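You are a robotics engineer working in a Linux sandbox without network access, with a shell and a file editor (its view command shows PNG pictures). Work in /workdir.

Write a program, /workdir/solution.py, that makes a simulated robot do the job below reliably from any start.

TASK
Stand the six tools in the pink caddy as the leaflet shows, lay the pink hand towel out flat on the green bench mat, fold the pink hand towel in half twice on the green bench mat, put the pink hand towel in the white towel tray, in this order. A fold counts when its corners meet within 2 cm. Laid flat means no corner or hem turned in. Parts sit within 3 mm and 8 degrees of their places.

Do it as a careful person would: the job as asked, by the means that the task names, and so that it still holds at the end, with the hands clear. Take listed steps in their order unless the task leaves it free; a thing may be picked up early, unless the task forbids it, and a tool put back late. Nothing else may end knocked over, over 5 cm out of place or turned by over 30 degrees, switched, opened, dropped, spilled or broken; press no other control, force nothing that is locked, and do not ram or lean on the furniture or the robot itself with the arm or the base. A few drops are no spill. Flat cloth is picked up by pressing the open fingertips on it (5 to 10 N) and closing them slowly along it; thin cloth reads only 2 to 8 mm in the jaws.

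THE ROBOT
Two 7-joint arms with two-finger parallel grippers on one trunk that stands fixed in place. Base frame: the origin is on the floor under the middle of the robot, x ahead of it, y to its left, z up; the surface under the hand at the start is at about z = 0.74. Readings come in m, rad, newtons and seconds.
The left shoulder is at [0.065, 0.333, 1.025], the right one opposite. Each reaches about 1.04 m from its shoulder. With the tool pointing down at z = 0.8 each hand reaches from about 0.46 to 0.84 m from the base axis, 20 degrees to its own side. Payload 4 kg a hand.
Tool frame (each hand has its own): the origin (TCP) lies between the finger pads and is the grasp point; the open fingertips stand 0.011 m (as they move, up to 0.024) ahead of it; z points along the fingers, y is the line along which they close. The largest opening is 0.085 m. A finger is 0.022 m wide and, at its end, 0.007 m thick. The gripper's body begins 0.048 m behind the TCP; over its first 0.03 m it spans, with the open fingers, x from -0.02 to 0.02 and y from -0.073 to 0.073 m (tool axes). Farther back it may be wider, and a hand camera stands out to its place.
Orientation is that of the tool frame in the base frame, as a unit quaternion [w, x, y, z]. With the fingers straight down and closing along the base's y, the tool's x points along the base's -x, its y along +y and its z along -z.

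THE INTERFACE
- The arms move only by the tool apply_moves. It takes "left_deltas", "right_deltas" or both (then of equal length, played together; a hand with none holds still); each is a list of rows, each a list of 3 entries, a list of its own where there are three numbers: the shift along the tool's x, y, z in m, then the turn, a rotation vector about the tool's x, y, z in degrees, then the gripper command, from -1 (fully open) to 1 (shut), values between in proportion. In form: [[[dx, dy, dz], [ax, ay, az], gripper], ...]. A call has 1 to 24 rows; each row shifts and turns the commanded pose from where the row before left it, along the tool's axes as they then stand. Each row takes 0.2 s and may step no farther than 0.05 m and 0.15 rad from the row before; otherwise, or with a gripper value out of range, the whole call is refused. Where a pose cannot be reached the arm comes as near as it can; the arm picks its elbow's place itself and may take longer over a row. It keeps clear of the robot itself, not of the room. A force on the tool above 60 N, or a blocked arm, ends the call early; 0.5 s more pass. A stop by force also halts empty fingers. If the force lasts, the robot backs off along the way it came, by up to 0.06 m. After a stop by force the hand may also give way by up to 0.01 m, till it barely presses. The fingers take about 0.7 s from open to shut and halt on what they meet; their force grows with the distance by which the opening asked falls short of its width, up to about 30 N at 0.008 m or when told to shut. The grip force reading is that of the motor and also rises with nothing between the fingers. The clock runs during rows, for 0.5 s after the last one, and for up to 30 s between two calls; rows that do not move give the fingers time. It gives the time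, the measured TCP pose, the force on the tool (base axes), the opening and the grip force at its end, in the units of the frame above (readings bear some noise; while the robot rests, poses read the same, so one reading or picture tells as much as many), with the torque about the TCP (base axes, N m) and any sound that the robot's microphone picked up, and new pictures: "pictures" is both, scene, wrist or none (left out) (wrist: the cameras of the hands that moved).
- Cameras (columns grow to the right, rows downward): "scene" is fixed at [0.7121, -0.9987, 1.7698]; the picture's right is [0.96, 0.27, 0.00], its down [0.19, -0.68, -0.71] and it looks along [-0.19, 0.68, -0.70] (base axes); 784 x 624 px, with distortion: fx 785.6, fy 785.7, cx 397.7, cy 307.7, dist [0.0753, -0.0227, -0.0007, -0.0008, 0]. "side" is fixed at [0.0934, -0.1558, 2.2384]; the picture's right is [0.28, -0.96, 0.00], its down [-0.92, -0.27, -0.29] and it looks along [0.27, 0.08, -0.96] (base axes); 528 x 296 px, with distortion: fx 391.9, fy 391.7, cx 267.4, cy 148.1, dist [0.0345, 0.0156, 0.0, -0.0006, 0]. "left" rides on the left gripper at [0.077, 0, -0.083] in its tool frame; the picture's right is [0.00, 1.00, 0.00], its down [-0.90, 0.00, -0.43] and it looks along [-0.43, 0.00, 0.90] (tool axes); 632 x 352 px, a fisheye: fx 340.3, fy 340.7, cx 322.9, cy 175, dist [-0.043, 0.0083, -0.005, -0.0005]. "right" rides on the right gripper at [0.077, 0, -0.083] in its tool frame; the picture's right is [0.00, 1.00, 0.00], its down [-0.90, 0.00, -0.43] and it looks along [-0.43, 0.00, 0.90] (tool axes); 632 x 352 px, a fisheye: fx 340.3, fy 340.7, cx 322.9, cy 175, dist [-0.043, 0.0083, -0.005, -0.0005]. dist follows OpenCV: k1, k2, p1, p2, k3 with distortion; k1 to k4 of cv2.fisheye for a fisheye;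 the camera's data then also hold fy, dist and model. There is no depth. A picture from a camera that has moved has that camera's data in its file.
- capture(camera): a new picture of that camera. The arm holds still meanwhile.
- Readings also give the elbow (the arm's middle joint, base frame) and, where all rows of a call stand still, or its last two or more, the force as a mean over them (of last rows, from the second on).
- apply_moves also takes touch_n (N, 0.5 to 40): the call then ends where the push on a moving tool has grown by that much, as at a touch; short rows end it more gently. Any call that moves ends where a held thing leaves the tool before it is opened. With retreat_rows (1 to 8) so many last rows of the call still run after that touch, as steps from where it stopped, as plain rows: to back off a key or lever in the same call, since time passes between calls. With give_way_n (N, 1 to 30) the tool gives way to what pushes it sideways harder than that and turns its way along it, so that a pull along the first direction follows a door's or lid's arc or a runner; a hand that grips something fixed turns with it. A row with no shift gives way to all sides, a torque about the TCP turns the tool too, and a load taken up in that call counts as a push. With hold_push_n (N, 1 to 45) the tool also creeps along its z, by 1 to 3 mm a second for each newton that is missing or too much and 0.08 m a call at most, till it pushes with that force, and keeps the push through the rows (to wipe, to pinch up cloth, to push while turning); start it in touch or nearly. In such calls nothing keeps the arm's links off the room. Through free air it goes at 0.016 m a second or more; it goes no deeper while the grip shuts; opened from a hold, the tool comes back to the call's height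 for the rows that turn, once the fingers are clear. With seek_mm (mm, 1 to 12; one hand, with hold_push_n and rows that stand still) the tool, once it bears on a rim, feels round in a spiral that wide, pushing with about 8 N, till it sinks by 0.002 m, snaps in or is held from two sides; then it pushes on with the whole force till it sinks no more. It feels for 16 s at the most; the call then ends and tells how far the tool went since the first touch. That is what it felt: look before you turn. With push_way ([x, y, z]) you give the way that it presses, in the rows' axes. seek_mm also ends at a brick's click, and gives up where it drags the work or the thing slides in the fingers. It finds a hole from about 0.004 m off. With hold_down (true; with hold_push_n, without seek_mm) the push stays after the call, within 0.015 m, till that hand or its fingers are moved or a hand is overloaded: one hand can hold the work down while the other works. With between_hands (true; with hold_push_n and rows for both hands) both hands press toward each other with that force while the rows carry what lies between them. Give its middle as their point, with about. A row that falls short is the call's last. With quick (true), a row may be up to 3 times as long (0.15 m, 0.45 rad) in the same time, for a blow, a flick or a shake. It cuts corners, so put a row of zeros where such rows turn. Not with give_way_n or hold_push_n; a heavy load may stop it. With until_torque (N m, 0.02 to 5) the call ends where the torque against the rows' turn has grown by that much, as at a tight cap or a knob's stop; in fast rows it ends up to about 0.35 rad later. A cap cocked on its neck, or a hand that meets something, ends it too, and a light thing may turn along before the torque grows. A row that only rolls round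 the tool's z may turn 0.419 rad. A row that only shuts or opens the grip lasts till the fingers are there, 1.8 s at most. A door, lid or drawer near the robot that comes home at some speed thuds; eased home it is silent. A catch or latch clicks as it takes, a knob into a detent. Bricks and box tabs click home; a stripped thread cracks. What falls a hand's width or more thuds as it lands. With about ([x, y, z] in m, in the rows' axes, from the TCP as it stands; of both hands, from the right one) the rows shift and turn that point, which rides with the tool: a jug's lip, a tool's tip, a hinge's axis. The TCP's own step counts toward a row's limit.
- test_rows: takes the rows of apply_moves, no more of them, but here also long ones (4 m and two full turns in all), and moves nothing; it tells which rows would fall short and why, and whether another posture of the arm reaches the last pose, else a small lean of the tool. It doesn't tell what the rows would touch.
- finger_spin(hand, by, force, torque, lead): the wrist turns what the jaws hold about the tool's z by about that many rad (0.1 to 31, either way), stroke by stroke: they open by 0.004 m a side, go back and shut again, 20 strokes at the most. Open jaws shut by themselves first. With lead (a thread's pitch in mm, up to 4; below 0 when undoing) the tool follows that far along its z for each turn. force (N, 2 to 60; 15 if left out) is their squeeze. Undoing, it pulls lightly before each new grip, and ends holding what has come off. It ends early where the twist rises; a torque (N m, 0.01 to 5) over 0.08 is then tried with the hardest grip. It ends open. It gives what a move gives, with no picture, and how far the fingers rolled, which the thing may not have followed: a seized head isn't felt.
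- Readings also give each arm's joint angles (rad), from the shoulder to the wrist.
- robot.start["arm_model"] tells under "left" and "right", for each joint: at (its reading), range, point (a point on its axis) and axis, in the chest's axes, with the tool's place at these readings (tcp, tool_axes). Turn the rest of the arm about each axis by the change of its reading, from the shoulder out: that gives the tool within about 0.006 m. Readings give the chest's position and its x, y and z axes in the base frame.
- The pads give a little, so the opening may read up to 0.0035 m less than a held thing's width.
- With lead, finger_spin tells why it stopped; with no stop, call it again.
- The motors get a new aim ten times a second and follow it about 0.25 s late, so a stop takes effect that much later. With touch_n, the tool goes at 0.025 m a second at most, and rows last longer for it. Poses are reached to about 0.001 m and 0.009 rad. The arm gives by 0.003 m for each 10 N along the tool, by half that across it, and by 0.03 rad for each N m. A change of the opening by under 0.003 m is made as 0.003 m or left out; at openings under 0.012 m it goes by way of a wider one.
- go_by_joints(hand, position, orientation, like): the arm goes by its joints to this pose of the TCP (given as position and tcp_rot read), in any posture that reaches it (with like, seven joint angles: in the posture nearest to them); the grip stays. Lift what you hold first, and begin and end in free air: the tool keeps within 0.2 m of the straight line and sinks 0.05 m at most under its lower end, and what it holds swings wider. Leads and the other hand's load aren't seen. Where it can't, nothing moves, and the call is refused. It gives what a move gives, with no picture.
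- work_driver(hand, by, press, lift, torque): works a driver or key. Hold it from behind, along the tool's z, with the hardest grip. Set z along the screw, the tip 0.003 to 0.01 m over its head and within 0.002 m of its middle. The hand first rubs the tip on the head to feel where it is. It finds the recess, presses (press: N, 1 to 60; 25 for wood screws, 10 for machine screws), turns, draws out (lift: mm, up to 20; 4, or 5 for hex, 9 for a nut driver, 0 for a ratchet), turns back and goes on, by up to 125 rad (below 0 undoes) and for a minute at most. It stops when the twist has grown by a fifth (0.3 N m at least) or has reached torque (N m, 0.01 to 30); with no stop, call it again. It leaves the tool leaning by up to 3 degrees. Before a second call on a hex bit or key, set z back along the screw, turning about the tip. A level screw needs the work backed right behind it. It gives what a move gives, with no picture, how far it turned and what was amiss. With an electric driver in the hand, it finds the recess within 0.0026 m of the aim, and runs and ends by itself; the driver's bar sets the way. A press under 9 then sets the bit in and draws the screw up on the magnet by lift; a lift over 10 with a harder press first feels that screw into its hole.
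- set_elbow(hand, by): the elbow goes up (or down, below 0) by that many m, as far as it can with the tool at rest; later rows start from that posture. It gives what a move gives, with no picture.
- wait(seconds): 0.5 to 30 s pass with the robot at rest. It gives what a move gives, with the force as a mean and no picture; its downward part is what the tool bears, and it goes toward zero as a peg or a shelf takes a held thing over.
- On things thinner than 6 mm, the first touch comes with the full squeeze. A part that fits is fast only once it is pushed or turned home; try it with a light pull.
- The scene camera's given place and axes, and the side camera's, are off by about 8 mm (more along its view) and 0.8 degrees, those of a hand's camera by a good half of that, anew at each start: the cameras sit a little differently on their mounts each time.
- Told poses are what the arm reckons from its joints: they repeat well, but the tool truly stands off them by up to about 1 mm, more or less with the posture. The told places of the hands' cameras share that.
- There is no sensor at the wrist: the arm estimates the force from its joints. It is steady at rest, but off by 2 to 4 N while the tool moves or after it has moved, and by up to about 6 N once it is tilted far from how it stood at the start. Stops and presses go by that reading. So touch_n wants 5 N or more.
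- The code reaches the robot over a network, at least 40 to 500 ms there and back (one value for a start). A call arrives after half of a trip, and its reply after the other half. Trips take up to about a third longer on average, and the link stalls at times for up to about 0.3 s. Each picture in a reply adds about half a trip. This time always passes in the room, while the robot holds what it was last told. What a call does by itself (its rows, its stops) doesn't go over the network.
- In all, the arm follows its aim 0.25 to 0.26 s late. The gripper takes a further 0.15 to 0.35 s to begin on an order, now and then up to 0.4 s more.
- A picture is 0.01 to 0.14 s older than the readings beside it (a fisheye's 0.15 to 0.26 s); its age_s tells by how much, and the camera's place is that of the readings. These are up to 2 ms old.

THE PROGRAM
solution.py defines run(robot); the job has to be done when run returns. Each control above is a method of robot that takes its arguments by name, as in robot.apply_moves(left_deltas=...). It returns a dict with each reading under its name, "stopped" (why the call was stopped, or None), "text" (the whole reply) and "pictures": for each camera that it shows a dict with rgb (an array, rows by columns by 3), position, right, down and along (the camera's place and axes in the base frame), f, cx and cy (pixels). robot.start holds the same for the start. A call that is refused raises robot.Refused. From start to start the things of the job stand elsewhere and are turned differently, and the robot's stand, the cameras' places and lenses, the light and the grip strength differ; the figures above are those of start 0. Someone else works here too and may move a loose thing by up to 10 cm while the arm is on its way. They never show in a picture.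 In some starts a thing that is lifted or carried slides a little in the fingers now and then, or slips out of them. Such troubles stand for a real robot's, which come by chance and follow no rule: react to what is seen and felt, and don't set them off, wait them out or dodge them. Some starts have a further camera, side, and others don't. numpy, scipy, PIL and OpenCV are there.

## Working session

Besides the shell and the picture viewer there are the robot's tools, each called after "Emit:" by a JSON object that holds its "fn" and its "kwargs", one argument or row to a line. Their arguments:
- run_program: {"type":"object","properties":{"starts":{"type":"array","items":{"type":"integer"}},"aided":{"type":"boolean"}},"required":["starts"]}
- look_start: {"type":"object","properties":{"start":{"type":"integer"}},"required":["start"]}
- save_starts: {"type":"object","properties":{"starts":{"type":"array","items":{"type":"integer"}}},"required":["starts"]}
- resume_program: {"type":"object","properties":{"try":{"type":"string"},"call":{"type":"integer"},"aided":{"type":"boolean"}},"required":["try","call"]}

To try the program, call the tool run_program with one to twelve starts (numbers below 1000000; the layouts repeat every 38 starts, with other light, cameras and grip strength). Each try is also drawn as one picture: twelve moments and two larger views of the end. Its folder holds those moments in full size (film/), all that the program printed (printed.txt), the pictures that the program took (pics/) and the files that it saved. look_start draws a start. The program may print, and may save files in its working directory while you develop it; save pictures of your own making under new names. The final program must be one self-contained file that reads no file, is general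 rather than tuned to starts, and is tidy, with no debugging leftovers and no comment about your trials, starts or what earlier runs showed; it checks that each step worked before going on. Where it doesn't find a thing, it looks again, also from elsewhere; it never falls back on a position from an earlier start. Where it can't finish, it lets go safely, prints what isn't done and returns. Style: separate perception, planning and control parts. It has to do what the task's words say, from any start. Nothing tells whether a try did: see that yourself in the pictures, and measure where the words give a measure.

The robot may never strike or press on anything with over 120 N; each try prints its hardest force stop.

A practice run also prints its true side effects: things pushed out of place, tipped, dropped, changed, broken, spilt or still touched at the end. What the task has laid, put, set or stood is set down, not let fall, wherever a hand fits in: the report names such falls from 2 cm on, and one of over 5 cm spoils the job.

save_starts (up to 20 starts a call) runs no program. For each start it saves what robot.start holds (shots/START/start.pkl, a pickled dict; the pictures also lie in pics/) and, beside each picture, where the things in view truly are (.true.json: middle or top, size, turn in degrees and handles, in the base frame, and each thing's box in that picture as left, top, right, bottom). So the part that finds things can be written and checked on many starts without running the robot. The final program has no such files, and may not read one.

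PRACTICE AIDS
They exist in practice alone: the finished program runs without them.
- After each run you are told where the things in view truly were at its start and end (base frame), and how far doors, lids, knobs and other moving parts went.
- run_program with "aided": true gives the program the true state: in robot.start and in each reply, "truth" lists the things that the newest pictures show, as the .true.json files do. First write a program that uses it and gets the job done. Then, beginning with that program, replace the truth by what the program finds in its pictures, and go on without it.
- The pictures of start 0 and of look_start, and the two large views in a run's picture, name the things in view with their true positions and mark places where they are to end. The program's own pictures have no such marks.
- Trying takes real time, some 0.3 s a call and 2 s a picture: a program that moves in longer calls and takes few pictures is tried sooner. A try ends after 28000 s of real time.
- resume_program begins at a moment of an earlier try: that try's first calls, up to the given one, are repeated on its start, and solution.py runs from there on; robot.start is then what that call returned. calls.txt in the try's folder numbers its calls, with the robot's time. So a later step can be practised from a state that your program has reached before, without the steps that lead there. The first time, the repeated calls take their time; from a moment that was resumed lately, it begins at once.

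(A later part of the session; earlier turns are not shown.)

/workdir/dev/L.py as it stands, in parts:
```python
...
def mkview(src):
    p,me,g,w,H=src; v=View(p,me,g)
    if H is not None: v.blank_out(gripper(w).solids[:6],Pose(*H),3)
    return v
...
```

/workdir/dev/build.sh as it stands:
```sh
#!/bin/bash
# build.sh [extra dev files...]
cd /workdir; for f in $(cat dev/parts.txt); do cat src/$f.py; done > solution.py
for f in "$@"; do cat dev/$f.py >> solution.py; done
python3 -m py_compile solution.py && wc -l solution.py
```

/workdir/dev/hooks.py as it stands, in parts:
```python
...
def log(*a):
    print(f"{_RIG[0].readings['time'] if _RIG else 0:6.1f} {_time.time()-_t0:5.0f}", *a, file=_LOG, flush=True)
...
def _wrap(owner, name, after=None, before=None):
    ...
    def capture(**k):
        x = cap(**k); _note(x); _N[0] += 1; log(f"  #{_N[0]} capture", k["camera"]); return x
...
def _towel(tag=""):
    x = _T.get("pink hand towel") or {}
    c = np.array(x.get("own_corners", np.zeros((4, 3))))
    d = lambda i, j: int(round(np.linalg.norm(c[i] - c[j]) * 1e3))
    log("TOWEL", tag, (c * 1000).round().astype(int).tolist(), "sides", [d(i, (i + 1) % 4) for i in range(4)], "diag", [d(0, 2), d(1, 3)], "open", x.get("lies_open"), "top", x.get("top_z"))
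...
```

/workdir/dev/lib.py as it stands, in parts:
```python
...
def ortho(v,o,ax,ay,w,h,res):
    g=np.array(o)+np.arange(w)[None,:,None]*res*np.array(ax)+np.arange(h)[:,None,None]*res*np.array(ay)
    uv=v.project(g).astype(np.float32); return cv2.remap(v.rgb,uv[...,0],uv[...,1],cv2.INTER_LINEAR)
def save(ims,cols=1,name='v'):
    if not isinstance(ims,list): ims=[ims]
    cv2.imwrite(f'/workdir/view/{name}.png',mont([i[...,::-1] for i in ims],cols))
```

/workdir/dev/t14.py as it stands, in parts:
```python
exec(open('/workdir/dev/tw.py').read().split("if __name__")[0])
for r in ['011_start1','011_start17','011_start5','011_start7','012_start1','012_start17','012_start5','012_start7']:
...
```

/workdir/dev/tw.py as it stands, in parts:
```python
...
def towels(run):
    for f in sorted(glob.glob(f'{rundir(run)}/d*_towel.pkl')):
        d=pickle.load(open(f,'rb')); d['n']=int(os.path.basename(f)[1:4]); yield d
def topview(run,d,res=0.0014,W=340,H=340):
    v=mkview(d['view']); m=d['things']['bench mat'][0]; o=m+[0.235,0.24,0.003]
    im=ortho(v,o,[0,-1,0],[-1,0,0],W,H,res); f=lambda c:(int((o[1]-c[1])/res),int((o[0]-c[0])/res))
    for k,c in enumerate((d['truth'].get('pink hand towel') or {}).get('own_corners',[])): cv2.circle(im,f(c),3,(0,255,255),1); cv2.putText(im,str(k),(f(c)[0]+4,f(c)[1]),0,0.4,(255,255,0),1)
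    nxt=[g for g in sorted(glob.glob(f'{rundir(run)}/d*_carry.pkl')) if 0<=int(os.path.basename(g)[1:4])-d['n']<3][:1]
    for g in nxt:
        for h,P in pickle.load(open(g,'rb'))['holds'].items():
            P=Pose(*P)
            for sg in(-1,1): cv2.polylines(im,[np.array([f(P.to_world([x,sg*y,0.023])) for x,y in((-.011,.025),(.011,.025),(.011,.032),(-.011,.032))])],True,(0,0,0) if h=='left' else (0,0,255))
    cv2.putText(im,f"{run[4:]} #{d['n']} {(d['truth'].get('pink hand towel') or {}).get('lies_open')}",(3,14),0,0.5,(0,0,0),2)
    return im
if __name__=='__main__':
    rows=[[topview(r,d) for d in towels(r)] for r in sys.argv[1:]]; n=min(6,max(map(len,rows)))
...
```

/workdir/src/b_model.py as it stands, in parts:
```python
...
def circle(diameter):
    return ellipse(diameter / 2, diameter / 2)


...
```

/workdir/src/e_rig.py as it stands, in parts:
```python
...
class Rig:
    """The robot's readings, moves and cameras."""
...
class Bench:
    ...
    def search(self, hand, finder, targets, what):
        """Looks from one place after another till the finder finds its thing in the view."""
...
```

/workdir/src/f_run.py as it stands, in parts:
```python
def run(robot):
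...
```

```bash
cd /workdir && cat > dev/film.py <<'E'

_glide = Rig.glide; _FILM = [False]
def _g(rig, paths, *a, **k):
    n = len(next(iter(paths.values())))
    if n == 9 and _FILM[0]: rig.robot.capture(camera="scene"); _towel("hang")
    r = _glide(rig, paths, *a, **k)
    if n == 9 and _FILM[0]: rig.robot.capture(camera="scene"); _towel("laid")
    return r
Rig.glide = _g
def _cf(job, holds, lay): _FILM[0] = not lay.wipe
_wrap(TowelJob, "carry", None, _cf)
E
cat > dev/var.py <<'E'

import os as _os
VAR = int(_os.getcwd().split("start")[-1].split("_")[0]) // 38
log("NOTE variant", VAR)
STOW.update(hands=1)
if VAR == 1: FOLD2.update(hands=1); STOW.update(opening=0.07, inset=0.045)
if VAR == 2: FOLD2.update(opening=0.06); STOW.update(opening=0.07, inset=0.03)
E
dev/build.sh hooks skip film var
```

```text
2266 solution.py
```

Emit:
{"fn": "run_program", "kwargs": {
  "starts": [0,3,8,21,40,42,48,56,82,88,90,99],
  "aided": true
}}

```text
start 0: the program ran to its end; ended at 257 s after 104 calls; force stops 1, the hardest at 60 N; side effects: none; picture: runs/014_start0/film.png
truly, at the start (base frame, m): manicure caddy middle [0.533, 0.343, 0.76], turned -109.0 degrees; almond oil bottle middle [0.381, 0.247, 0.784], turned -99.0 degrees; shine block middle [0.368, 0.167, 0.789], turned -99.0 degrees; glass nail file middle [0.375, 0.206, 0.806], turned -99.0 degrees; dusting brush middle [0.293, 0.296, 0.789], turned 137.0 degrees; corrector pen middle [0.39, 0.287, 0.8], turned -99.0 degrees; balm stick middle [0.395, 0.327, 0.781], turned -99.0 degrees; pink hand towel middle [0.462, -0.126, 0.759], its own corners [[0.44, -0.096, 0.743], [0.394, -0.217, 0.743], [0.635, -0.175, 0.743], [0.504, 0.025, 0.745]], 44% lying open; green bench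 mat top [0.488, -0.07, 0.74], turned -90.0 degrees; towel tray top [0.527, -0.32, 0.744], turned -100.0 degrees; left manicure caddy parts board middle [0.385, 0.267, 0.752], turned -99.0 degrees; white towel tray middle [0.527, -0.32, 0.755], turned -100.0 degrees
truly, at the end (base frame, m): manicure caddy middle [0.533, 0.343, 0.76], turned -109.0 degrees; almond oil bottle middle [0.381, 0.247, 0.784], turned -99.0 degrees; shine block middle [0.368, 0.167, 0.789], turned -99.0 degrees; glass nail file middle [0.375, 0.206, 0.806], turned -99.0 degrees; dusting brush middle [0.293, 0.296, 0.789], turned 137.0 degrees; corrector pen middle [0.39, 0.287, 0.8], turned -99.0 degrees; balm stick middle [0.395, 0.327, 0.781], turned -99.0 degrees; pink hand towel middle [0.533, -0.308, 0.758], its own corners [[0.627, -0.261, 0.754], [0.626, -0.262, 0.747], [0.634, -0.297, 0.747], [0.628, -0.267, 0.766]], 26% lying open; green bench mat top [0.488, -0.07, 0.74], turned -90.0 degrees; towel tray top [0.527, -0.32, 0.744], turned -100.0 degrees; white towel tray middle [0.527, -0.32, 0.755], turned -100.0 degrees

start 3: the program ran to its end; ended at 284 s after 104 calls; force stops 0; side effects: none; picture: runs/014_start3/film.png
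truly, at the start (base frame, m): manicure caddy middle [0.706, 0.182, 0.76], turned 149.0 degrees; almond oil bottle middle [0.453, 0.327, 0.78], turned 55.0 degrees; shine block middle [0.527, 0.119, 0.789], turned -86.0 degrees; glass nail file middle [0.524, 0.159, 0.806], turned -86.0 degrees; dusting brush middle [0.563, 0.326, 0.789], turned 120.0 degrees; corrector pen middle [0.52, 0.241, 0.8], turned -86.0 degrees; balm stick middle [0.516, 0.281, 0.781], turned -86.0 degrees; pink hand towel middle [0.632, -0.148, 0.756], its own corners [[0.62, -0.109, 0.743], [0.563, -0.224, 0.743], [0.741, -0.284, 0.743], [0.751, -0.019, 0.746]], 49% lying open; green bench mat top [0.638, -0.12, 0.74], turned -90.0 degrees; towel tray top [0.656, -0.426, 0.744], turned -115.0 degrees; left manicure caddy parts board middle [0.52, 0.221, 0.752], turned -86.0 degrees; white towel tray middle [0.656, -0.426, 0.755], turned -115.0 degrees
truly, at the end (base frame, m): manicure caddy middle [0.706, 0.182, 0.76], turned 149.0 degrees; almond oil bottle middle [0.453, 0.327, 0.78], turned 55.0 degrees; shine block middle [0.527, 0.119, 0.789], turned -86.0 degrees; glass nail file middle [0.524, 0.159, 0.806], turned -86.0 degrees; dusting brush middle [0.563, 0.326, 0.789], turned 120.0 degrees; corrector pen middle [0.52, 0.241, 0.8], turned -86.0 degrees; balm stick middle [0.516, 0.281, 0.781], turned -86.0 degrees; pink hand towel middle [0.663, -0.404, 0.758], its own corners [[0.757, -0.375, 0.758], [0.762, -0.395, 0.753], [0.774, -0.368, 0.747], [0.757, -0.375, 0.768]], 27% lying open; green bench mat top [0.638, -0.12, 0.74], turned -90.0 degrees; towel tray top [0.656, -0.426, 0.744], turned -115.0 degrees; white towel tray middle [0.656, -0.426, 0.755], turned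 -115.0 degrees

start 8: the program ran to its end; ended at 330 s after 129 calls; force stops 0; side effects: none; picture: runs/014_start8/film.png
truly, at the start (base frame, m): manicure caddy middle [0.575, 0.276, 0.76], turned 84.0 degrees; almond oil bottle middle [0.408, 0.289, 0.784], turned -90.0 degrees; shine block middle [0.355, 0.313, 0.785], turned 0.0 degrees; glass nail file middle [0.408, 0.248, 0.806], turned -90.0 degrees; dusting brush middle [0.467, 0.341, 0.789], turned -90.0 degrees; corrector pen middle [0.409, 0.33, 0.8], turned -90.0 degrees; balm stick middle [0.408, 0.37, 0.781], turned -90.0 degrees; pink hand towel middle [0.475, -0.088, 0.76], its own corners [[0.477, -0.051, 0.743], [0.402, -0.155, 0.743], [0.6, -0.199, 0.743], [0.529, 0.027, 0.757]], 38% lying open; green bench mat top [0.538, -0.02, 0.74], turned -90.0 degrees; towel tray top [0.532, -0.347, 0.744], turned -68.0 degrees; left manicure caddy parts board middle [0.408, 0.31, 0.752], turned -90.0 degrees; white towel tray middle [0.532, -0.347, 0.755], turned -68.0 degrees
truly, at the end (base frame, m): manicure caddy middle [0.575, 0.276, 0.76], turned 84.0 degrees; almond oil bottle middle [0.408, 0.289, 0.784], turned -90.0 degrees; shine block middle [0.355, 0.313, 0.785], turned 0.0 degrees; glass nail file middle [0.408, 0.248, 0.806], turned -90.0 degrees; dusting brush middle [0.467, 0.341, 0.789], turned -90.0 degrees; corrector pen middle [0.409, 0.33, 0.8], turned -90.0 degrees; balm stick middle [0.408, 0.37, 0.781], turned -90.0 degrees; pink hand towel middle [0.518, -0.344, 0.757], its own corners [[0.531, -0.236, 0.773], [0.533, -0.237, 0.753], [0.598, -0.295, 0.747], [0.581, -0.257, 0.756]], 30% lying open; green bench mat top [0.538, -0.02,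 0.74], turned -90.0 degrees; towel tray top [0.532, -0.347, 0.744], turned -68.0 degrees; white towel tray middle [0.532, -0.347, 0.755], turned -68.0 degrees

start 21: the program ran to its end; ended at 353 s after 130 calls; force stops 0; side effects: none; picture: runs/014_start21/film.png
truly, at the start (base frame, m): manicure caddy middle [0.625, 0.325, 0.76], turned 109.0 degrees; almond oil bottle middle [0.4, 0.407, 0.78], turned 159.0 degrees; shine block middle [0.518, 0.265, 0.785], turned 115.0 degrees; glass nail file middle [0.458, 0.298, 0.806], turned -90.0 degrees; dusting brush middle [0.511, 0.49, 0.789], turned 99.0 degrees; corrector pen middle [0.459, 0.38, 0.8], turned -90.0 degrees; balm stick middle [0.458, 0.42, 0.781], turned -90.0 degrees; pink hand towel middle [0.568, -0.018, 0.757], its own corners [[0.559, 0.007, 0.743], [0.502, -0.093, 0.744], [0.713, -0.047, 0.743], [0.604, 0.098, 0.754]], 38% lying open; green bench mat top [0.588, 0.03, 0.74], turned -90.0 degrees; towel tray top [0.548, -0.299, 0.744], turned -115.0 degrees; left manicure caddy parts board middle [0.458, 0.36, 0.752], turned -90.0 degrees; white towel tray middle [0.548, -0.299, 0.755], turned -115.0 degrees
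truly, at the end (base frame, m): manicure caddy middle [0.625, 0.325, 0.76], turned 109.0 degrees; almond oil bottle middle [0.4, 0.407, 0.78], turned 159.0 degrees; shine block middle [0.518, 0.265, 0.785], turned 115.0 degrees; glass nail file middle [0.458, 0.298, 0.806], turned -90.0 degrees; dusting brush middle [0.511, 0.49, 0.789], turned 99.0 degrees; corrector pen middle [0.459, 0.38, 0.8], turned -90.0 degrees; balm stick middle [0.458, 0.42, 0.781], turned -90.0 degrees; pink hand towel middle [0.548, -0.287, 0.759], its own corners [[0.649, -0.256, 0.758], [0.646, -0.255, 0.753], [0.639, -0.261, 0.747], [0.651, -0.263, 0.77]], 26% lying open; green bench mat top [0.588, 0.03, 0.74], turned -90.0 degrees; towel tray top [0.548, -0.299, 0.744], turned -115.0 degrees; white towel tray middle [0.548, -0.299, 0.755], turned -115.0 degrees

start 40: the program ran to its end; ended at 318 s after 124 calls; force stops 0; side effects: none; picture: runs/014_start40/film.png
truly, at the start (base frame, m): manicure caddy middle [0.634, 0.36, 0.76], turned 92.0 degrees; almond oil bottle middle [0.563, 0.181, 0.78], turned 1.0 degrees; shine block middle [0.45, 0.292, 0.785], turned 38.0 degrees; glass nail file middle [0.508, 0.248, 0.806], turned -90.0 degrees; dusting brush middle [0.558, 0.289, 0.789], turned 0.0 degrees; corrector pen middle [0.509, 0.33, 0.8], turned -90.0 degrees; balm stick middle [0.508, 0.37, 0.781], turned -90.0 degrees; pink hand towel middle [0.6, -0.009, 0.756], its own corners [[0.589, 0.02, 0.743], [0.533, -0.082, 0.743], [0.734, -0.068, 0.743], [0.705, 0.129, 0.745]], 44% lying open; green bench mat top [0.638, -0.02, 0.74], turned -90.0 degrees; towel tray top [0.631, -0.383, 0.744], turned -94.0 degrees; left manicure caddy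 parts board middle [0.508, 0.31, 0.752], turned -90.0 degrees; white towel tray middle [0.631, -0.383, 0.755], turned -94.0 degrees
truly, at the end (base frame, m): manicure caddy middle [0.634, 0.36, 0.76], turned 92.0 degrees; almond oil bottle middle [0.563, 0.181, 0.78], turned 1.0 degrees; shine block middle [0.45, 0.292, 0.785], turned 38.0 degrees; glass nail file middle [0.508, 0.248, 0.806], turned -90.0 degrees; dusting brush middle [0.558, 0.289, 0.789], turned 0.0 degrees; corrector pen middle [0.509, 0.33, 0.8], turned -90.0 degrees; balm stick middle [0.508, 0.37, 0.781], turned -90.0 degrees; pink hand towel middle [0.617, -0.377, 0.758], its own corners [[0.695, -0.311, 0.753], [0.699, -0.314, 0.749], [0.715, -0.34, 0.748], [0.699, -0.307, 0.767]], 27% lying open; green bench mat top [0.638, -0.02, 0.74], turned -90.0 degrees; towel tray top [0.631, -0.383, 0.744], turned -94.0 degrees; white towel tray middle [0.631, -0.383, 0.755], turned -94.0 degrees

start 42: the program ran to its end; ended at 67 s after 19 calls; force stops 0; side effects: none; picture: runs/014_start42/film.png
truly, at the start (base frame, m): manicure caddy middle [0.609, 0.422, 0.76], turned 173.0 degrees; almond oil bottle middle [0.35, 0.253, 0.78], turned -128.0 degrees; shine block middle [0.427, 0.247, 0.789], turned -87.0 degrees; glass nail file middle [0.425, 0.287, 0.806], turned -87.0 degrees; dusting brush middle [0.417, 0.451, 0.793], turned -87.0 degrees; corrector pen middle [0.422, 0.369, 0.8], turned -87.0 degrees; balm stick middle [0.419, 0.408, 0.781], turned -87.0 degrees; pink hand towel middle [0.513, -0.022, 0.759], its own corners [[0.512, 0.018, 0.743], [0.422, -0.074, 0.743], [0.625, -0.107, 0.743], [0.646, 0.084, 0.744]], 40% lying open; green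 bench mat top [0.538, 0.03, 0.74], turned -90.0 degrees; towel tray top [0.492, -0.213, 0.744], turned -98.0 degrees; left manicure caddy parts board middle [0.422, 0.348, 0.752], turned -87.0 degrees; white towel tray middle [0.492, -0.213, 0.755], turned -98.0 degrees
truly, at the end (base frame, m): manicure caddy middle [0.609, 0.422, 0.76], turned 173.0 degrees; almond oil bottle middle [0.35, 0.253, 0.78], turned -128.0 degrees; shine block middle [0.427, 0.247, 0.789], turned -87.0 degrees; glass nail file middle [0.425, 0.287, 0.806], turned -87.0 degrees; dusting brush middle [0.417, 0.451, 0.793], turned -87.0 degrees; corrector pen middle [0.422, 0.369, 0.8], turned -87.0 degrees; balm stick middle [0.419, 0.408, 0.781], turned -87.0 degrees; pink hand towel middle [0.513, -0.022, 0.759], its own corners [[0.512, 0.018, 0.743], [0.422, -0.074, 0.743], [0.625, -0.107, 0.743], [0.646, 0.084, 0.744]], 40% lying open; green bench mat top [0.538, 0.03, 0.74], turned -90.0 degrees; towel tray top [0.492, -0.213, 0.744], turned -98.0 degrees; white towel tray middle [0.492, -0.213, 0.755], turned -98.0 degrees; left manicure caddy parts board middle [0.422, 0.348, 0.752], turned -87.0 degrees
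Not done: the hand's camera could not be set against the caddy.

start 48: the program ran to its end; ended at 308 s after 126 calls; force stops 0; side effects: none; picture: runs/014_start48/film.png
truly, at the start (base frame, m): manicure caddy middle [0.56, 0.397, 0.76], turned -105.0 degrees; almond oil bottle middle [0.337, 0.382, 0.753], turned -105.0 degrees; shine block middle [0.435, 0.205, 0.789], turned -90.0 degrees; glass nail file middle [0.435, 0.245, 0.806], turned -90.0 degrees; dusting brush middle [0.437, 0.41, 0.793], turned -91.0 degrees; corrector pen middle [0.437, 0.327, 0.8], turned -90.0 degrees; balm stick middle [0.436, 0.367, 0.781], turned -90.0 degrees; pink hand towel middle [0.464, -0.031, 0.756], its own corners [[0.452, 0.0, 0.743], [0.395, -0.101, 0.743], [0.597, -0.092, 0.743], [0.571, 0.104, 0.745]], 43% lying open; green bench mat top [0.538, -0.02, 0.74], turned -90.0 degrees; towel tray top [0.473, -0.375, 0.744], turned -80.0 degrees; left manicure caddy parts board middle [0.436, 0.307, 0.752], turned -91.0 degrees
truly, at the end (base frame, m): manicure caddy middle [0.56, 0.397, 0.76], turned -105.0 degrees; almond oil bottle middle [0.337, 0.382, 0.753], turned -105.0 degrees; shine block middle [0.435, 0.205, 0.789], turned -90.0 degrees; glass nail file middle [0.435, 0.245, 0.806], turned -90.0 degrees; dusting brush middle [0.437, 0.41, 0.793], turned -91.0 degrees; corrector pen middle [0.437, 0.327, 0.8], turned -90.0 degrees; balm stick middle [0.436, 0.367, 0.781], turned -90.0 degrees; pink hand towel middle [0.462, -0.369, 0.758], its own corners [[0.519, -0.289, 0.751], [0.524, -0.292, 0.747], [0.552, -0.323, 0.755], [0.531, -0.282, 0.758]], 27% lying open; green bench mat top [0.538, -0.02, 0.74], turned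 -90.0 degrees; towel tray top [0.473, -0.375, 0.744], turned -80.0 degrees; white towel tray middle [0.473, -0.375, 0.755], turned -80.0 degrees

start 56: the program ran to its end; ended at 300 s after 124 calls; force stops 0; side effects: none; picture: runs/014_start56/film.png
truly, at the start (base frame, m): manicure caddy middle [0.724, 0.253, 0.76], turned 26.0 degrees; almond oil bottle middle [0.607, 0.149, 0.753], turned -180.0 degrees; shine block middle [0.448, 0.208, 0.785], turned 39.0 degrees; glass nail file middle [0.508, 0.198, 0.806], turned -90.0 degrees; dusting brush middle [0.556, 0.395, 0.789], turned 15.0 degrees; corrector pen middle [0.51, 0.28, 0.8], turned -90.0 degrees; balm stick middle [0.508, 0.32, 0.781], turned -90.0 degrees; pink hand towel middle [0.619, -0.099, 0.759], its own corners [[0.61, -0.077, 0.743], [0.555, -0.181, 0.743], [0.772, -0.168, 0.743], [0.656, 0.017, 0.748]], 36% lying open; green bench mat top [0.638, -0.07, 0.74], turned -90.0 degrees; towel tray top [0.633, -0.356, 0.744], turned -62.0 degrees; left manicure caddy parts board middle [0.508, 0.26, 0.752], turned -90.0 degrees
truly, at the end (base frame, m): manicure caddy middle [0.724, 0.253, 0.76], turned 26.0 degrees; almond oil bottle middle [0.607, 0.149, 0.753], turned -180.0 degrees; shine block middle [0.448, 0.208, 0.785], turned 39.0 degrees; glass nail file middle [0.508, 0.198, 0.806], turned -90.0 degrees; dusting brush middle [0.556, 0.395, 0.789], turned 15.0 degrees; corrector pen middle [0.51, 0.28, 0.8], turned -90.0 degrees; balm stick middle [0.508, 0.32, 0.781], turned -90.0 degrees; pink hand towel middle [0.614, -0.357, 0.76], its own corners [[0.646, -0.261, 0.752], [0.65, -0.263, 0.747], [0.704, -0.353, 0.747], [0.651, -0.253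, 0.758]], 25% lying open; green bench mat top [0.638, -0.07, 0.74], turned -90.0 degrees; towel tray top [0.633, -0.356, 0.744], turned -62.0 degrees; white towel tray middle [0.633, -0.356, 0.755], turned -62.0 degrees

start 82: the program ran to its end; ended at 320 s after 127 calls; force stops 0; side effects: none; picture: runs/014_start82/film.png
truly, at the start (base frame, m): manicure caddy middle [0.671, 0.234, 0.76], turned 93.0 degrees; almond oil bottle middle [0.482, 0.196, 0.784], turned -99.0 degrees; shine block middle [0.525, 0.085, 0.785], turned 136.0 degrees; glass nail file middle [0.476, 0.155, 0.806], turned -99.0 degrees; dusting brush middle [0.56, 0.175, 0.789], turned 121.0 degrees; corrector pen middle [0.49, 0.236, 0.8], turned -99.0 degrees; balm stick middle [0.495, 0.276, 0.781], turned -99.0 degrees; pink hand towel middle [0.63, -0.191, 0.758], its own corners [[0.618, -0.17, 0.743], [0.57, -0.269, 0.744], [0.768, -0.222, 0.743], [0.676, -0.076, 0.758]], 38% lying open; green bench mat top [0.638, -0.12, 0.74], turned -90.0 degrees; towel tray top [0.626, -0.44, 0.744], turned -91.0 degrees; left manicure caddy parts board middle [0.486, 0.217, 0.752], turned -99.0 degrees
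truly, at the end (base frame, m): manicure caddy middle [0.671, 0.234, 0.76], turned 93.0 degrees; almond oil bottle middle [0.482, 0.196, 0.784], turned -99.0 degrees; shine block middle [0.525, 0.085, 0.785], turned 136.0 degrees; glass nail file middle [0.476, 0.155, 0.806], turned -99.0 degrees; dusting brush middle [0.56, 0.175, 0.789], turned 121.0 degrees; corrector pen middle [0.49, 0.236, 0.8], turned -99.0 degrees; balm stick middle [0.495, 0.276, 0.781], turned -99.0 degrees; pink hand towel middle [0.624, -0.431, 0.757], its own corners [[0.703, -0.355, 0.757], [0.701, -0.359, 0.751], [0.697, -0.412, 0.746], [0.711, -0.37, 0.769]], 28% lying open; green bench mat top [0.638, -0.12, 0.74], turned -90.0 degrees; towel tray top [0.626, -0.44, 0.744], turned -91.0 degrees; white towel tray middle [0.626, -0.44, 0.755], turned -91.0 degrees

start 88: the program ran to its end; ended at 295 s after 114 calls; force stops 0; side effects: none; picture: runs/014_start88/film.png
truly, at the start (base frame, m): manicure caddy middle [0.592, 0.484, 0.76], turned -60.0 degrees; almond oil bottle middle [0.357, 0.526, 0.78], turned 89.0 degrees; shine block middle [0.432, 0.415, 0.789], turned -88.0 degrees; glass nail file middle [0.43, 0.455, 0.806], turned -88.0 degrees; dusting brush middle [0.352, 0.409, 0.789], turned 175.0 degrees; corrector pen middle [0.429, 0.537, 0.8], turned -88.0 degrees; balm stick middle [0.426, 0.577, 0.781], turned -88.0 degrees; pink hand towel middle [0.574, 0.147, 0.759], its own corners [[0.567, 0.175, 0.743], [0.518, 0.07, 0.743], [0.723, 0.109, 0.743], [0.606, 0.26, 0.751]], 34% lying open; green bench mat top [0.538, 0.18, 0.74], turned -90.0 degrees; towel tray top [0.509, -0.12, 0.744], turned -83.0 degrees; left manicure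 caddy parts board middle [0.428, 0.517, 0.752], turned -88.0 degrees; white towel tray middle [0.509, -0.12, 0.755], turned -83.0 degrees
truly, at the end (base frame, m): manicure caddy middle [0.592, 0.484, 0.76], turned -60.0 degrees; almond oil bottle middle [0.357, 0.526, 0.78], turned 89.0 degrees; shine block middle [0.432, 0.415, 0.789], turned -88.0 degrees; glass nail file middle [0.43, 0.455, 0.806], turned -88.0 degrees; dusting brush middle [0.352, 0.409, 0.789], turned 175.0 degrees; corrector pen middle [0.429, 0.537, 0.8], turned -88.0 degrees; balm stick middle [0.426, 0.577, 0.781], turned -88.0 degrees; pink hand towel middle [0.49, 0.181, 0.746], its own corners [[0.557, 0.321, 0.743], [0.567, 0.043, 0.743], [0.578, 0.038, 0.747], [0.583, 0.317, 0.744]], 52% lying open; green bench mat top [0.538, 0.18, 0.74], turned -90.0 degrees; towel tray top [0.509, -0.12, 0.744], turned -83.0 degrees; white towel tray middle [0.509, -0.12, 0.755], turned -83.0 degrees; manicure caddy leaflet middle [0.881, 0.104, 0.873], turned -103.0 degrees; left manicure caddy parts board middle [0.428, 0.517, 0.752], turned -88.0 degrees
Not done: the right hand has no clear way.

start 90: the program ran to its end; ended at 339 s after 128 calls; force stops 1, the hardest at 60 N; side effects: none; picture: runs/014_start90/film.png
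truly, at the start (base frame, m): manicure caddy middle [0.577, 0.325, 0.76], turned -120.0 degrees; almond oil bottle middle [0.351, 0.444, 0.78], turned -56.0 degrees; shine block middle [0.413, 0.226, 0.789], turned -89.0 degrees; glass nail file middle [0.412, 0.266, 0.806], turned -89.0 degrees; dusting brush middle [0.351, 0.297, 0.789], turned -169.0 degrees; corrector pen middle [0.412, 0.348, 0.8], turned -89.0 degrees; balm stick middle [0.41, 0.388, 0.781], turned -89.0 degrees; pink hand towel middle [0.454, -0.056, 0.757], its own corners [[0.444, -0.033, 0.743], [0.388, -0.128, 0.743], [0.597, -0.116, 0.743], [0.569, 0.078, 0.744]], 44% lying open; green bench mat top [0.538, -0.02, 0.74], turned -90.0 degrees; towel tray top [0.543, -0.302, 0.744], turned -78.0 degrees; left manicure caddy parts board middle [0.411, 0.328, 0.752], turned -89.0 degrees; white towel tray middle [0.543, -0.302, 0.755], turned -78.0 degrees
truly, at the end (base frame, m): manicure caddy middle [0.577, 0.325, 0.76], turned -120.0 degrees; almond oil bottle middle [0.351, 0.444, 0.78], turned -56.0 degrees; shine block middle [0.413, 0.226, 0.789], turned -89.0 degrees; glass nail file middle [0.412, 0.266, 0.806], turned -89.0 degrees; dusting brush middle [0.351, 0.297, 0.789], turned -169.0 degrees; corrector pen middle [0.412, 0.348, 0.8], turned -89.0 degrees; balm stick middle [0.41, 0.388, 0.781], turned -89.0 degrees; pink hand towel middle [0.532, -0.288, 0.758], its own corners [[0.593, -0.208, 0.757], [0.599, -0.214, 0.754], [0.608, -0.199, 0.75], [0.6, -0.221, 0.768]], 26% lying open; green bench mat top [0.538, -0.02, 0.74], turned -90.0 degrees; towel tray top [0.543, -0.302, 0.744], turned -78.0 degrees; white towel tray middle [0.543, -0.302, 0.755], turned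 -78.0 degrees

start 99: the program ran to its end; ended at 420 s after 153 calls; force stops 0; side effects: none; picture: runs/014_start99/film.png
truly, at the start (base frame, m): manicure caddy middle [0.523, 0.567, 0.76], turned 123.0 degrees; almond oil bottle middle [0.257, 0.461, 0.753], turned 90.0 degrees; shine block middle [0.413, 0.329, 0.785], turned -108.0 degrees; glass nail file middle [0.358, 0.398, 0.806], turned -90.0 degrees; dusting brush middle [0.35, 0.597, 0.789], turned 115.0 degrees; corrector pen middle [0.359, 0.48, 0.8], turned -90.0 degrees; balm stick middle [0.358, 0.52, 0.781], turned -90.0 degrees; pink hand towel middle [0.402, 0.11, 0.759], its own corners [[0.399, 0.151, 0.743], [0.329, 0.045, 0.743], [0.527, -0.002, 0.743], [0.43, 0.203, 0.751]], 37% lying open; green bench mat top [0.488, 0.13, 0.74], turned -90.0 degrees; towel tray top [0.479, -0.223, 0.744], turned -76.0 degrees; left manicure caddy parts board middle [0.358, 0.46, 0.752], turned -90.0 degrees; white towel tray middle [0.479, -0.223, 0.755], turned -76.0 degrees
truly, at the end (base frame, m): manicure caddy middle [0.523, 0.567, 0.76], turned 123.0 degrees; almond oil bottle middle [0.257, 0.461, 0.753], turned 90.0 degrees; shine block middle [0.413, 0.329, 0.785], turned -108.0 degrees; glass nail file middle [0.358, 0.398, 0.806], turned -90.0 degrees; dusting brush middle [0.35, 0.597, 0.789], turned 115.0 degrees; corrector pen middle [0.359, 0.48, 0.8], turned -90.0 degrees; balm stick middle [0.358, 0.52, 0.781], turned -90.0 degrees; pink hand towel middle [0.521, 0.108, 0.749], its own corners [[0.363, 0.24, 0.744], [0.421, -0.009, 0.746], [0.656, -0.023, 0.743], [0.664, 0.221, 0.743]], 68% lying open; green bench mat top [0.488, 0.13, 0.74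], turned -90.0 degrees; towel tray top [0.479, -0.223, 0.744], turned -76.0 degrees; left manicure caddy parts board middle [0.358, 0.46, 0.752], turned -90.0 degrees; white towel tray middle [0.479, -0.223, 0.755], turned -76.0 degrees
Not done: the towel does not lie flat.
```

```bash
cd /workdir && cat > dev/st.py <<'E'
import sys,re,glob,ast,numpy as np
for f in sorted(sum([glob.glob(f'/workdir/runs/{p}/log.txt') for p in sys.argv[1:]],[]),key=lambda f:int(f.split('start')[-1].split('/')[0].split('_')[0])):
    out=[]; w=''; 
    for l in open(f):
        if 'CARRY' in l: out.append('|w%d'%round(float(l.split(' way ')[1].split()[0])))
        m=re.findall(r' w=([0-9.]+)',l)
        if 'hold_push' in l and m and float(m[0])<0.03: out.append('g'+'/'.join('%.0f'%(float(x)*1e3) for x in m))
        if 'left the' in l: out.append('SLIP')
        if '60 N' in l or 'above 60' in l: out.append('FORCE')
        if 'SETBACK' in l: out.append('['+l.split('SETBACK')[1].strip()[:40]+']')
        if 'TOWEL' in l:
            c=np.array(ast.literal_eval(re.search(r'\[\[.*?\]\]',l).group()),float); o=l.split(' open ')[1].split()[0]; tag=l.split('TOWEL')[1].split()[0]
            d=lambda i,j:np.linalg.norm(c[i]-c[j]); h=lambda i,j:np.linalg.norm(c[i,:2]-c[j,:2])
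            if tag!='look': 
                if '-v' not in sys.argv: continue
                o=tag[0]+':'
            if max(d(0,1),d(2,3))<120 and max(d(0,3),d(1,2))<120: out.append(f"{o}(F2 {max(d(i,j) for i in range(4) for j in range(4)):.0f}/{max(h(i,j) for i in range(4) for j in range(4)):.0f})")
            elif max(d(0,3),d(1,2))<80: out.append(f"{o}(F1 {d(0,3):.0f},{d(1,2):.0f})")
            else: out.append(o)
    print(f.split('/')[-2][4:],' '.join(out))
E
python3 dev/st.py '014_*' -v; tail -qn1 runs/014_*/log.txt | cut -c1-14 | tr '\n' ' '
cat > dev/tf.py <<'E'
exec(open('/workdir/dev/tw.py').read().split("if __name__")[0])
def zoom(run,d,res=0.001,W=300,H=260):
    v=mkview(d['view']); t=d['truth']['pink hand towel']; o=np.r_[np.array(t['centre'][:2])+[H*res/2,W*res/2],0.75]
    im=ortho(v,o,[0,-1,0],[-1,0,0],W,H,res); f=lambda c:(int((o[1]-c[1])/res),int((o[0]-c[0])/res))
    for k,c in enumerate(t['own_corners']): cv2.circle(im,f(c),2,(0,255,255),1); cv2.putText(im,str(k),(f(c)[0]+3,f(c)[1]),0,0.35,(255,255,0),1)
    cv2.putText(im,f"{run[4:]} #{d['n']}",(3,12),0,0.45,(0,0,0),1); return im
if __name__=='__main__':
    n=int(sys.argv[1]); save([zoom(r,d) for r in sys.argv[2:] for d in list(towels(r))[-n:]],6 if n!=4 else 4)
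E
python3 dev/tf.py 3 014_start{0,3,8,21,40,48,56,82,90}
```

```text
start0 0.44 |w0 g4/4 1.0 |w180 g4/4 h:(F1 13,18) l:(F1 14,15) 0.51(F1 13,15) |w-90 g9/8 h:(F2 56/55) l:(F2 42/41) 0.29(F2 42/41) |w-101 g17 h:(F2 35/28) l:(F2 37/36) 0.26(F2 37/37)
start3 0.49 |w0 g6/4 1.0 |w180 g5/4 h:(F1 14,7) l:(F1 15,13) 0.52(F1 15,13) |w-90 g11/8 h:(F2 45/44) l:(F2 44/44) 0.28(F2 44/44) |w-116 g15 h:(F2 49/37) l:(F2 31/30) 0.27(F2 30/30)
start8 0.38 |w0 g8/4 0.99 |w180 g4/4 1.0 |w180 g4/9 h:(F1 20,14) l:(F1 20,11) 0.52(F1 19,10) |w-90 g4/6 h:(F2 113/112) l:(F2 97/97) 0.32(F2 97/97) |w-67 g14 h:(F2 86/63) l:(F2 92/88) 0.3(F2 93/89)
start21 0.38 |w0 g6/7 0.87 |w180 g4/5 1.0 |w180 g4/4 h:(F1 18,12) l:(F1 15,22) 0.52(F1 16,22) |w-90 g9/8 h:(F2 63/62) l:(F2 36/35) 0.28(F2 36/36) |w-116 g14 h:(F2 76/63) l:(F2 26/13) 0.26(F2 26/12)
start40 0.44 |w0 g4/7 0.92 |w180 g4/4 1.0 |w180 g4/4 h:(F1 24,10) l:(F1 16,13) 0.51(F1 17,13) |w-90 g9 h:(F2 65/62) l:(F2 78/77) 0.28(F2 75/74) |w-95 g16 h:(F2 24/24) l:(F2 43/39) 0.27(F2 41/37)
start42 [the hand's camera could not be set again]
start48 0.43 |w0 g5/6 0.96 |w180 g5/5 1.0 |w180 g4/4 h:(F1 15,7) l:(F1 21,15) 0.51(F1 21,13) |w-90 g9 h:(F2 61/60) l:(F2 68/68) 0.29(F2 67/67) |w-79 g20 h:(F2 43/28) l:(F2 50/50) 0.27(F2 48/47)
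start56 0.36 |w3 g8/5 0.91 |w183 g5/4 1.0 |w183 g4/4 h:(F1 14,22) l:(F1 23,10) 0.51(F1 23,10) |w-87 g8 h:(F2 75/72) l:(F2 72/71) 0.29(F2 70/69) |w-61 g17 h:(F2 33/28) l:(F2 89/89) 0.25(F2 114/113)
start82 0.38 |w0 g6/10 0.94 |w180 g4/4 1.0 |w180 g4/4 h:(F1 19,18) l:(F1 15,12) 0.51(F1 14,13) |w-90 g8/9 h:(F2 53/53) l:(F2 56/56) 0.29(F2 55/55) |w-92 g12 h:(F2 52/52) l:(F2 58/57) 0.28(F2 58/57)
start88 0.34 |w0 g7/4 0.92 |w180 g5/4 0.99 |w0 g4/4 1.0 |w180 g4/4 h:(F1 27,9) l:(F1 26,14) 0.52(F1 26,13) |w-90 [the right hand has no clear way]
start90 0.44 |w0 g4/6 0.94 |w180 g10/10 1.0 |w180 g8/8 h:(F1 16,9) l:(F1 15,7) 0.52(F1 15,7) |w-90 g10/8 h:(F2 37/36) l:(F2 38/38) 0.28(F2 38/38) |w-78 g12 h:(F2 48/26) l:(F2 30/23) 0.26(F2 30/23)
start99 0.37 |w0 g7/5 0.89 |w180 g4/5 1.0 |w0 g4/4 1.0 |w180 g4/4 0.59 |w0 g4/10 0.71 |w180 g4/4 SLIP [the towel does not lie flat]
 257.0   552 S  352.8   802 S  283.9   582 S  317.2   713 S   66.1    75 S  308.0   658 S  300.1   653 S  329.4   700 S  319.9   735 S  295.3   605 S  338.3   739 S  419.5   920 S 
```

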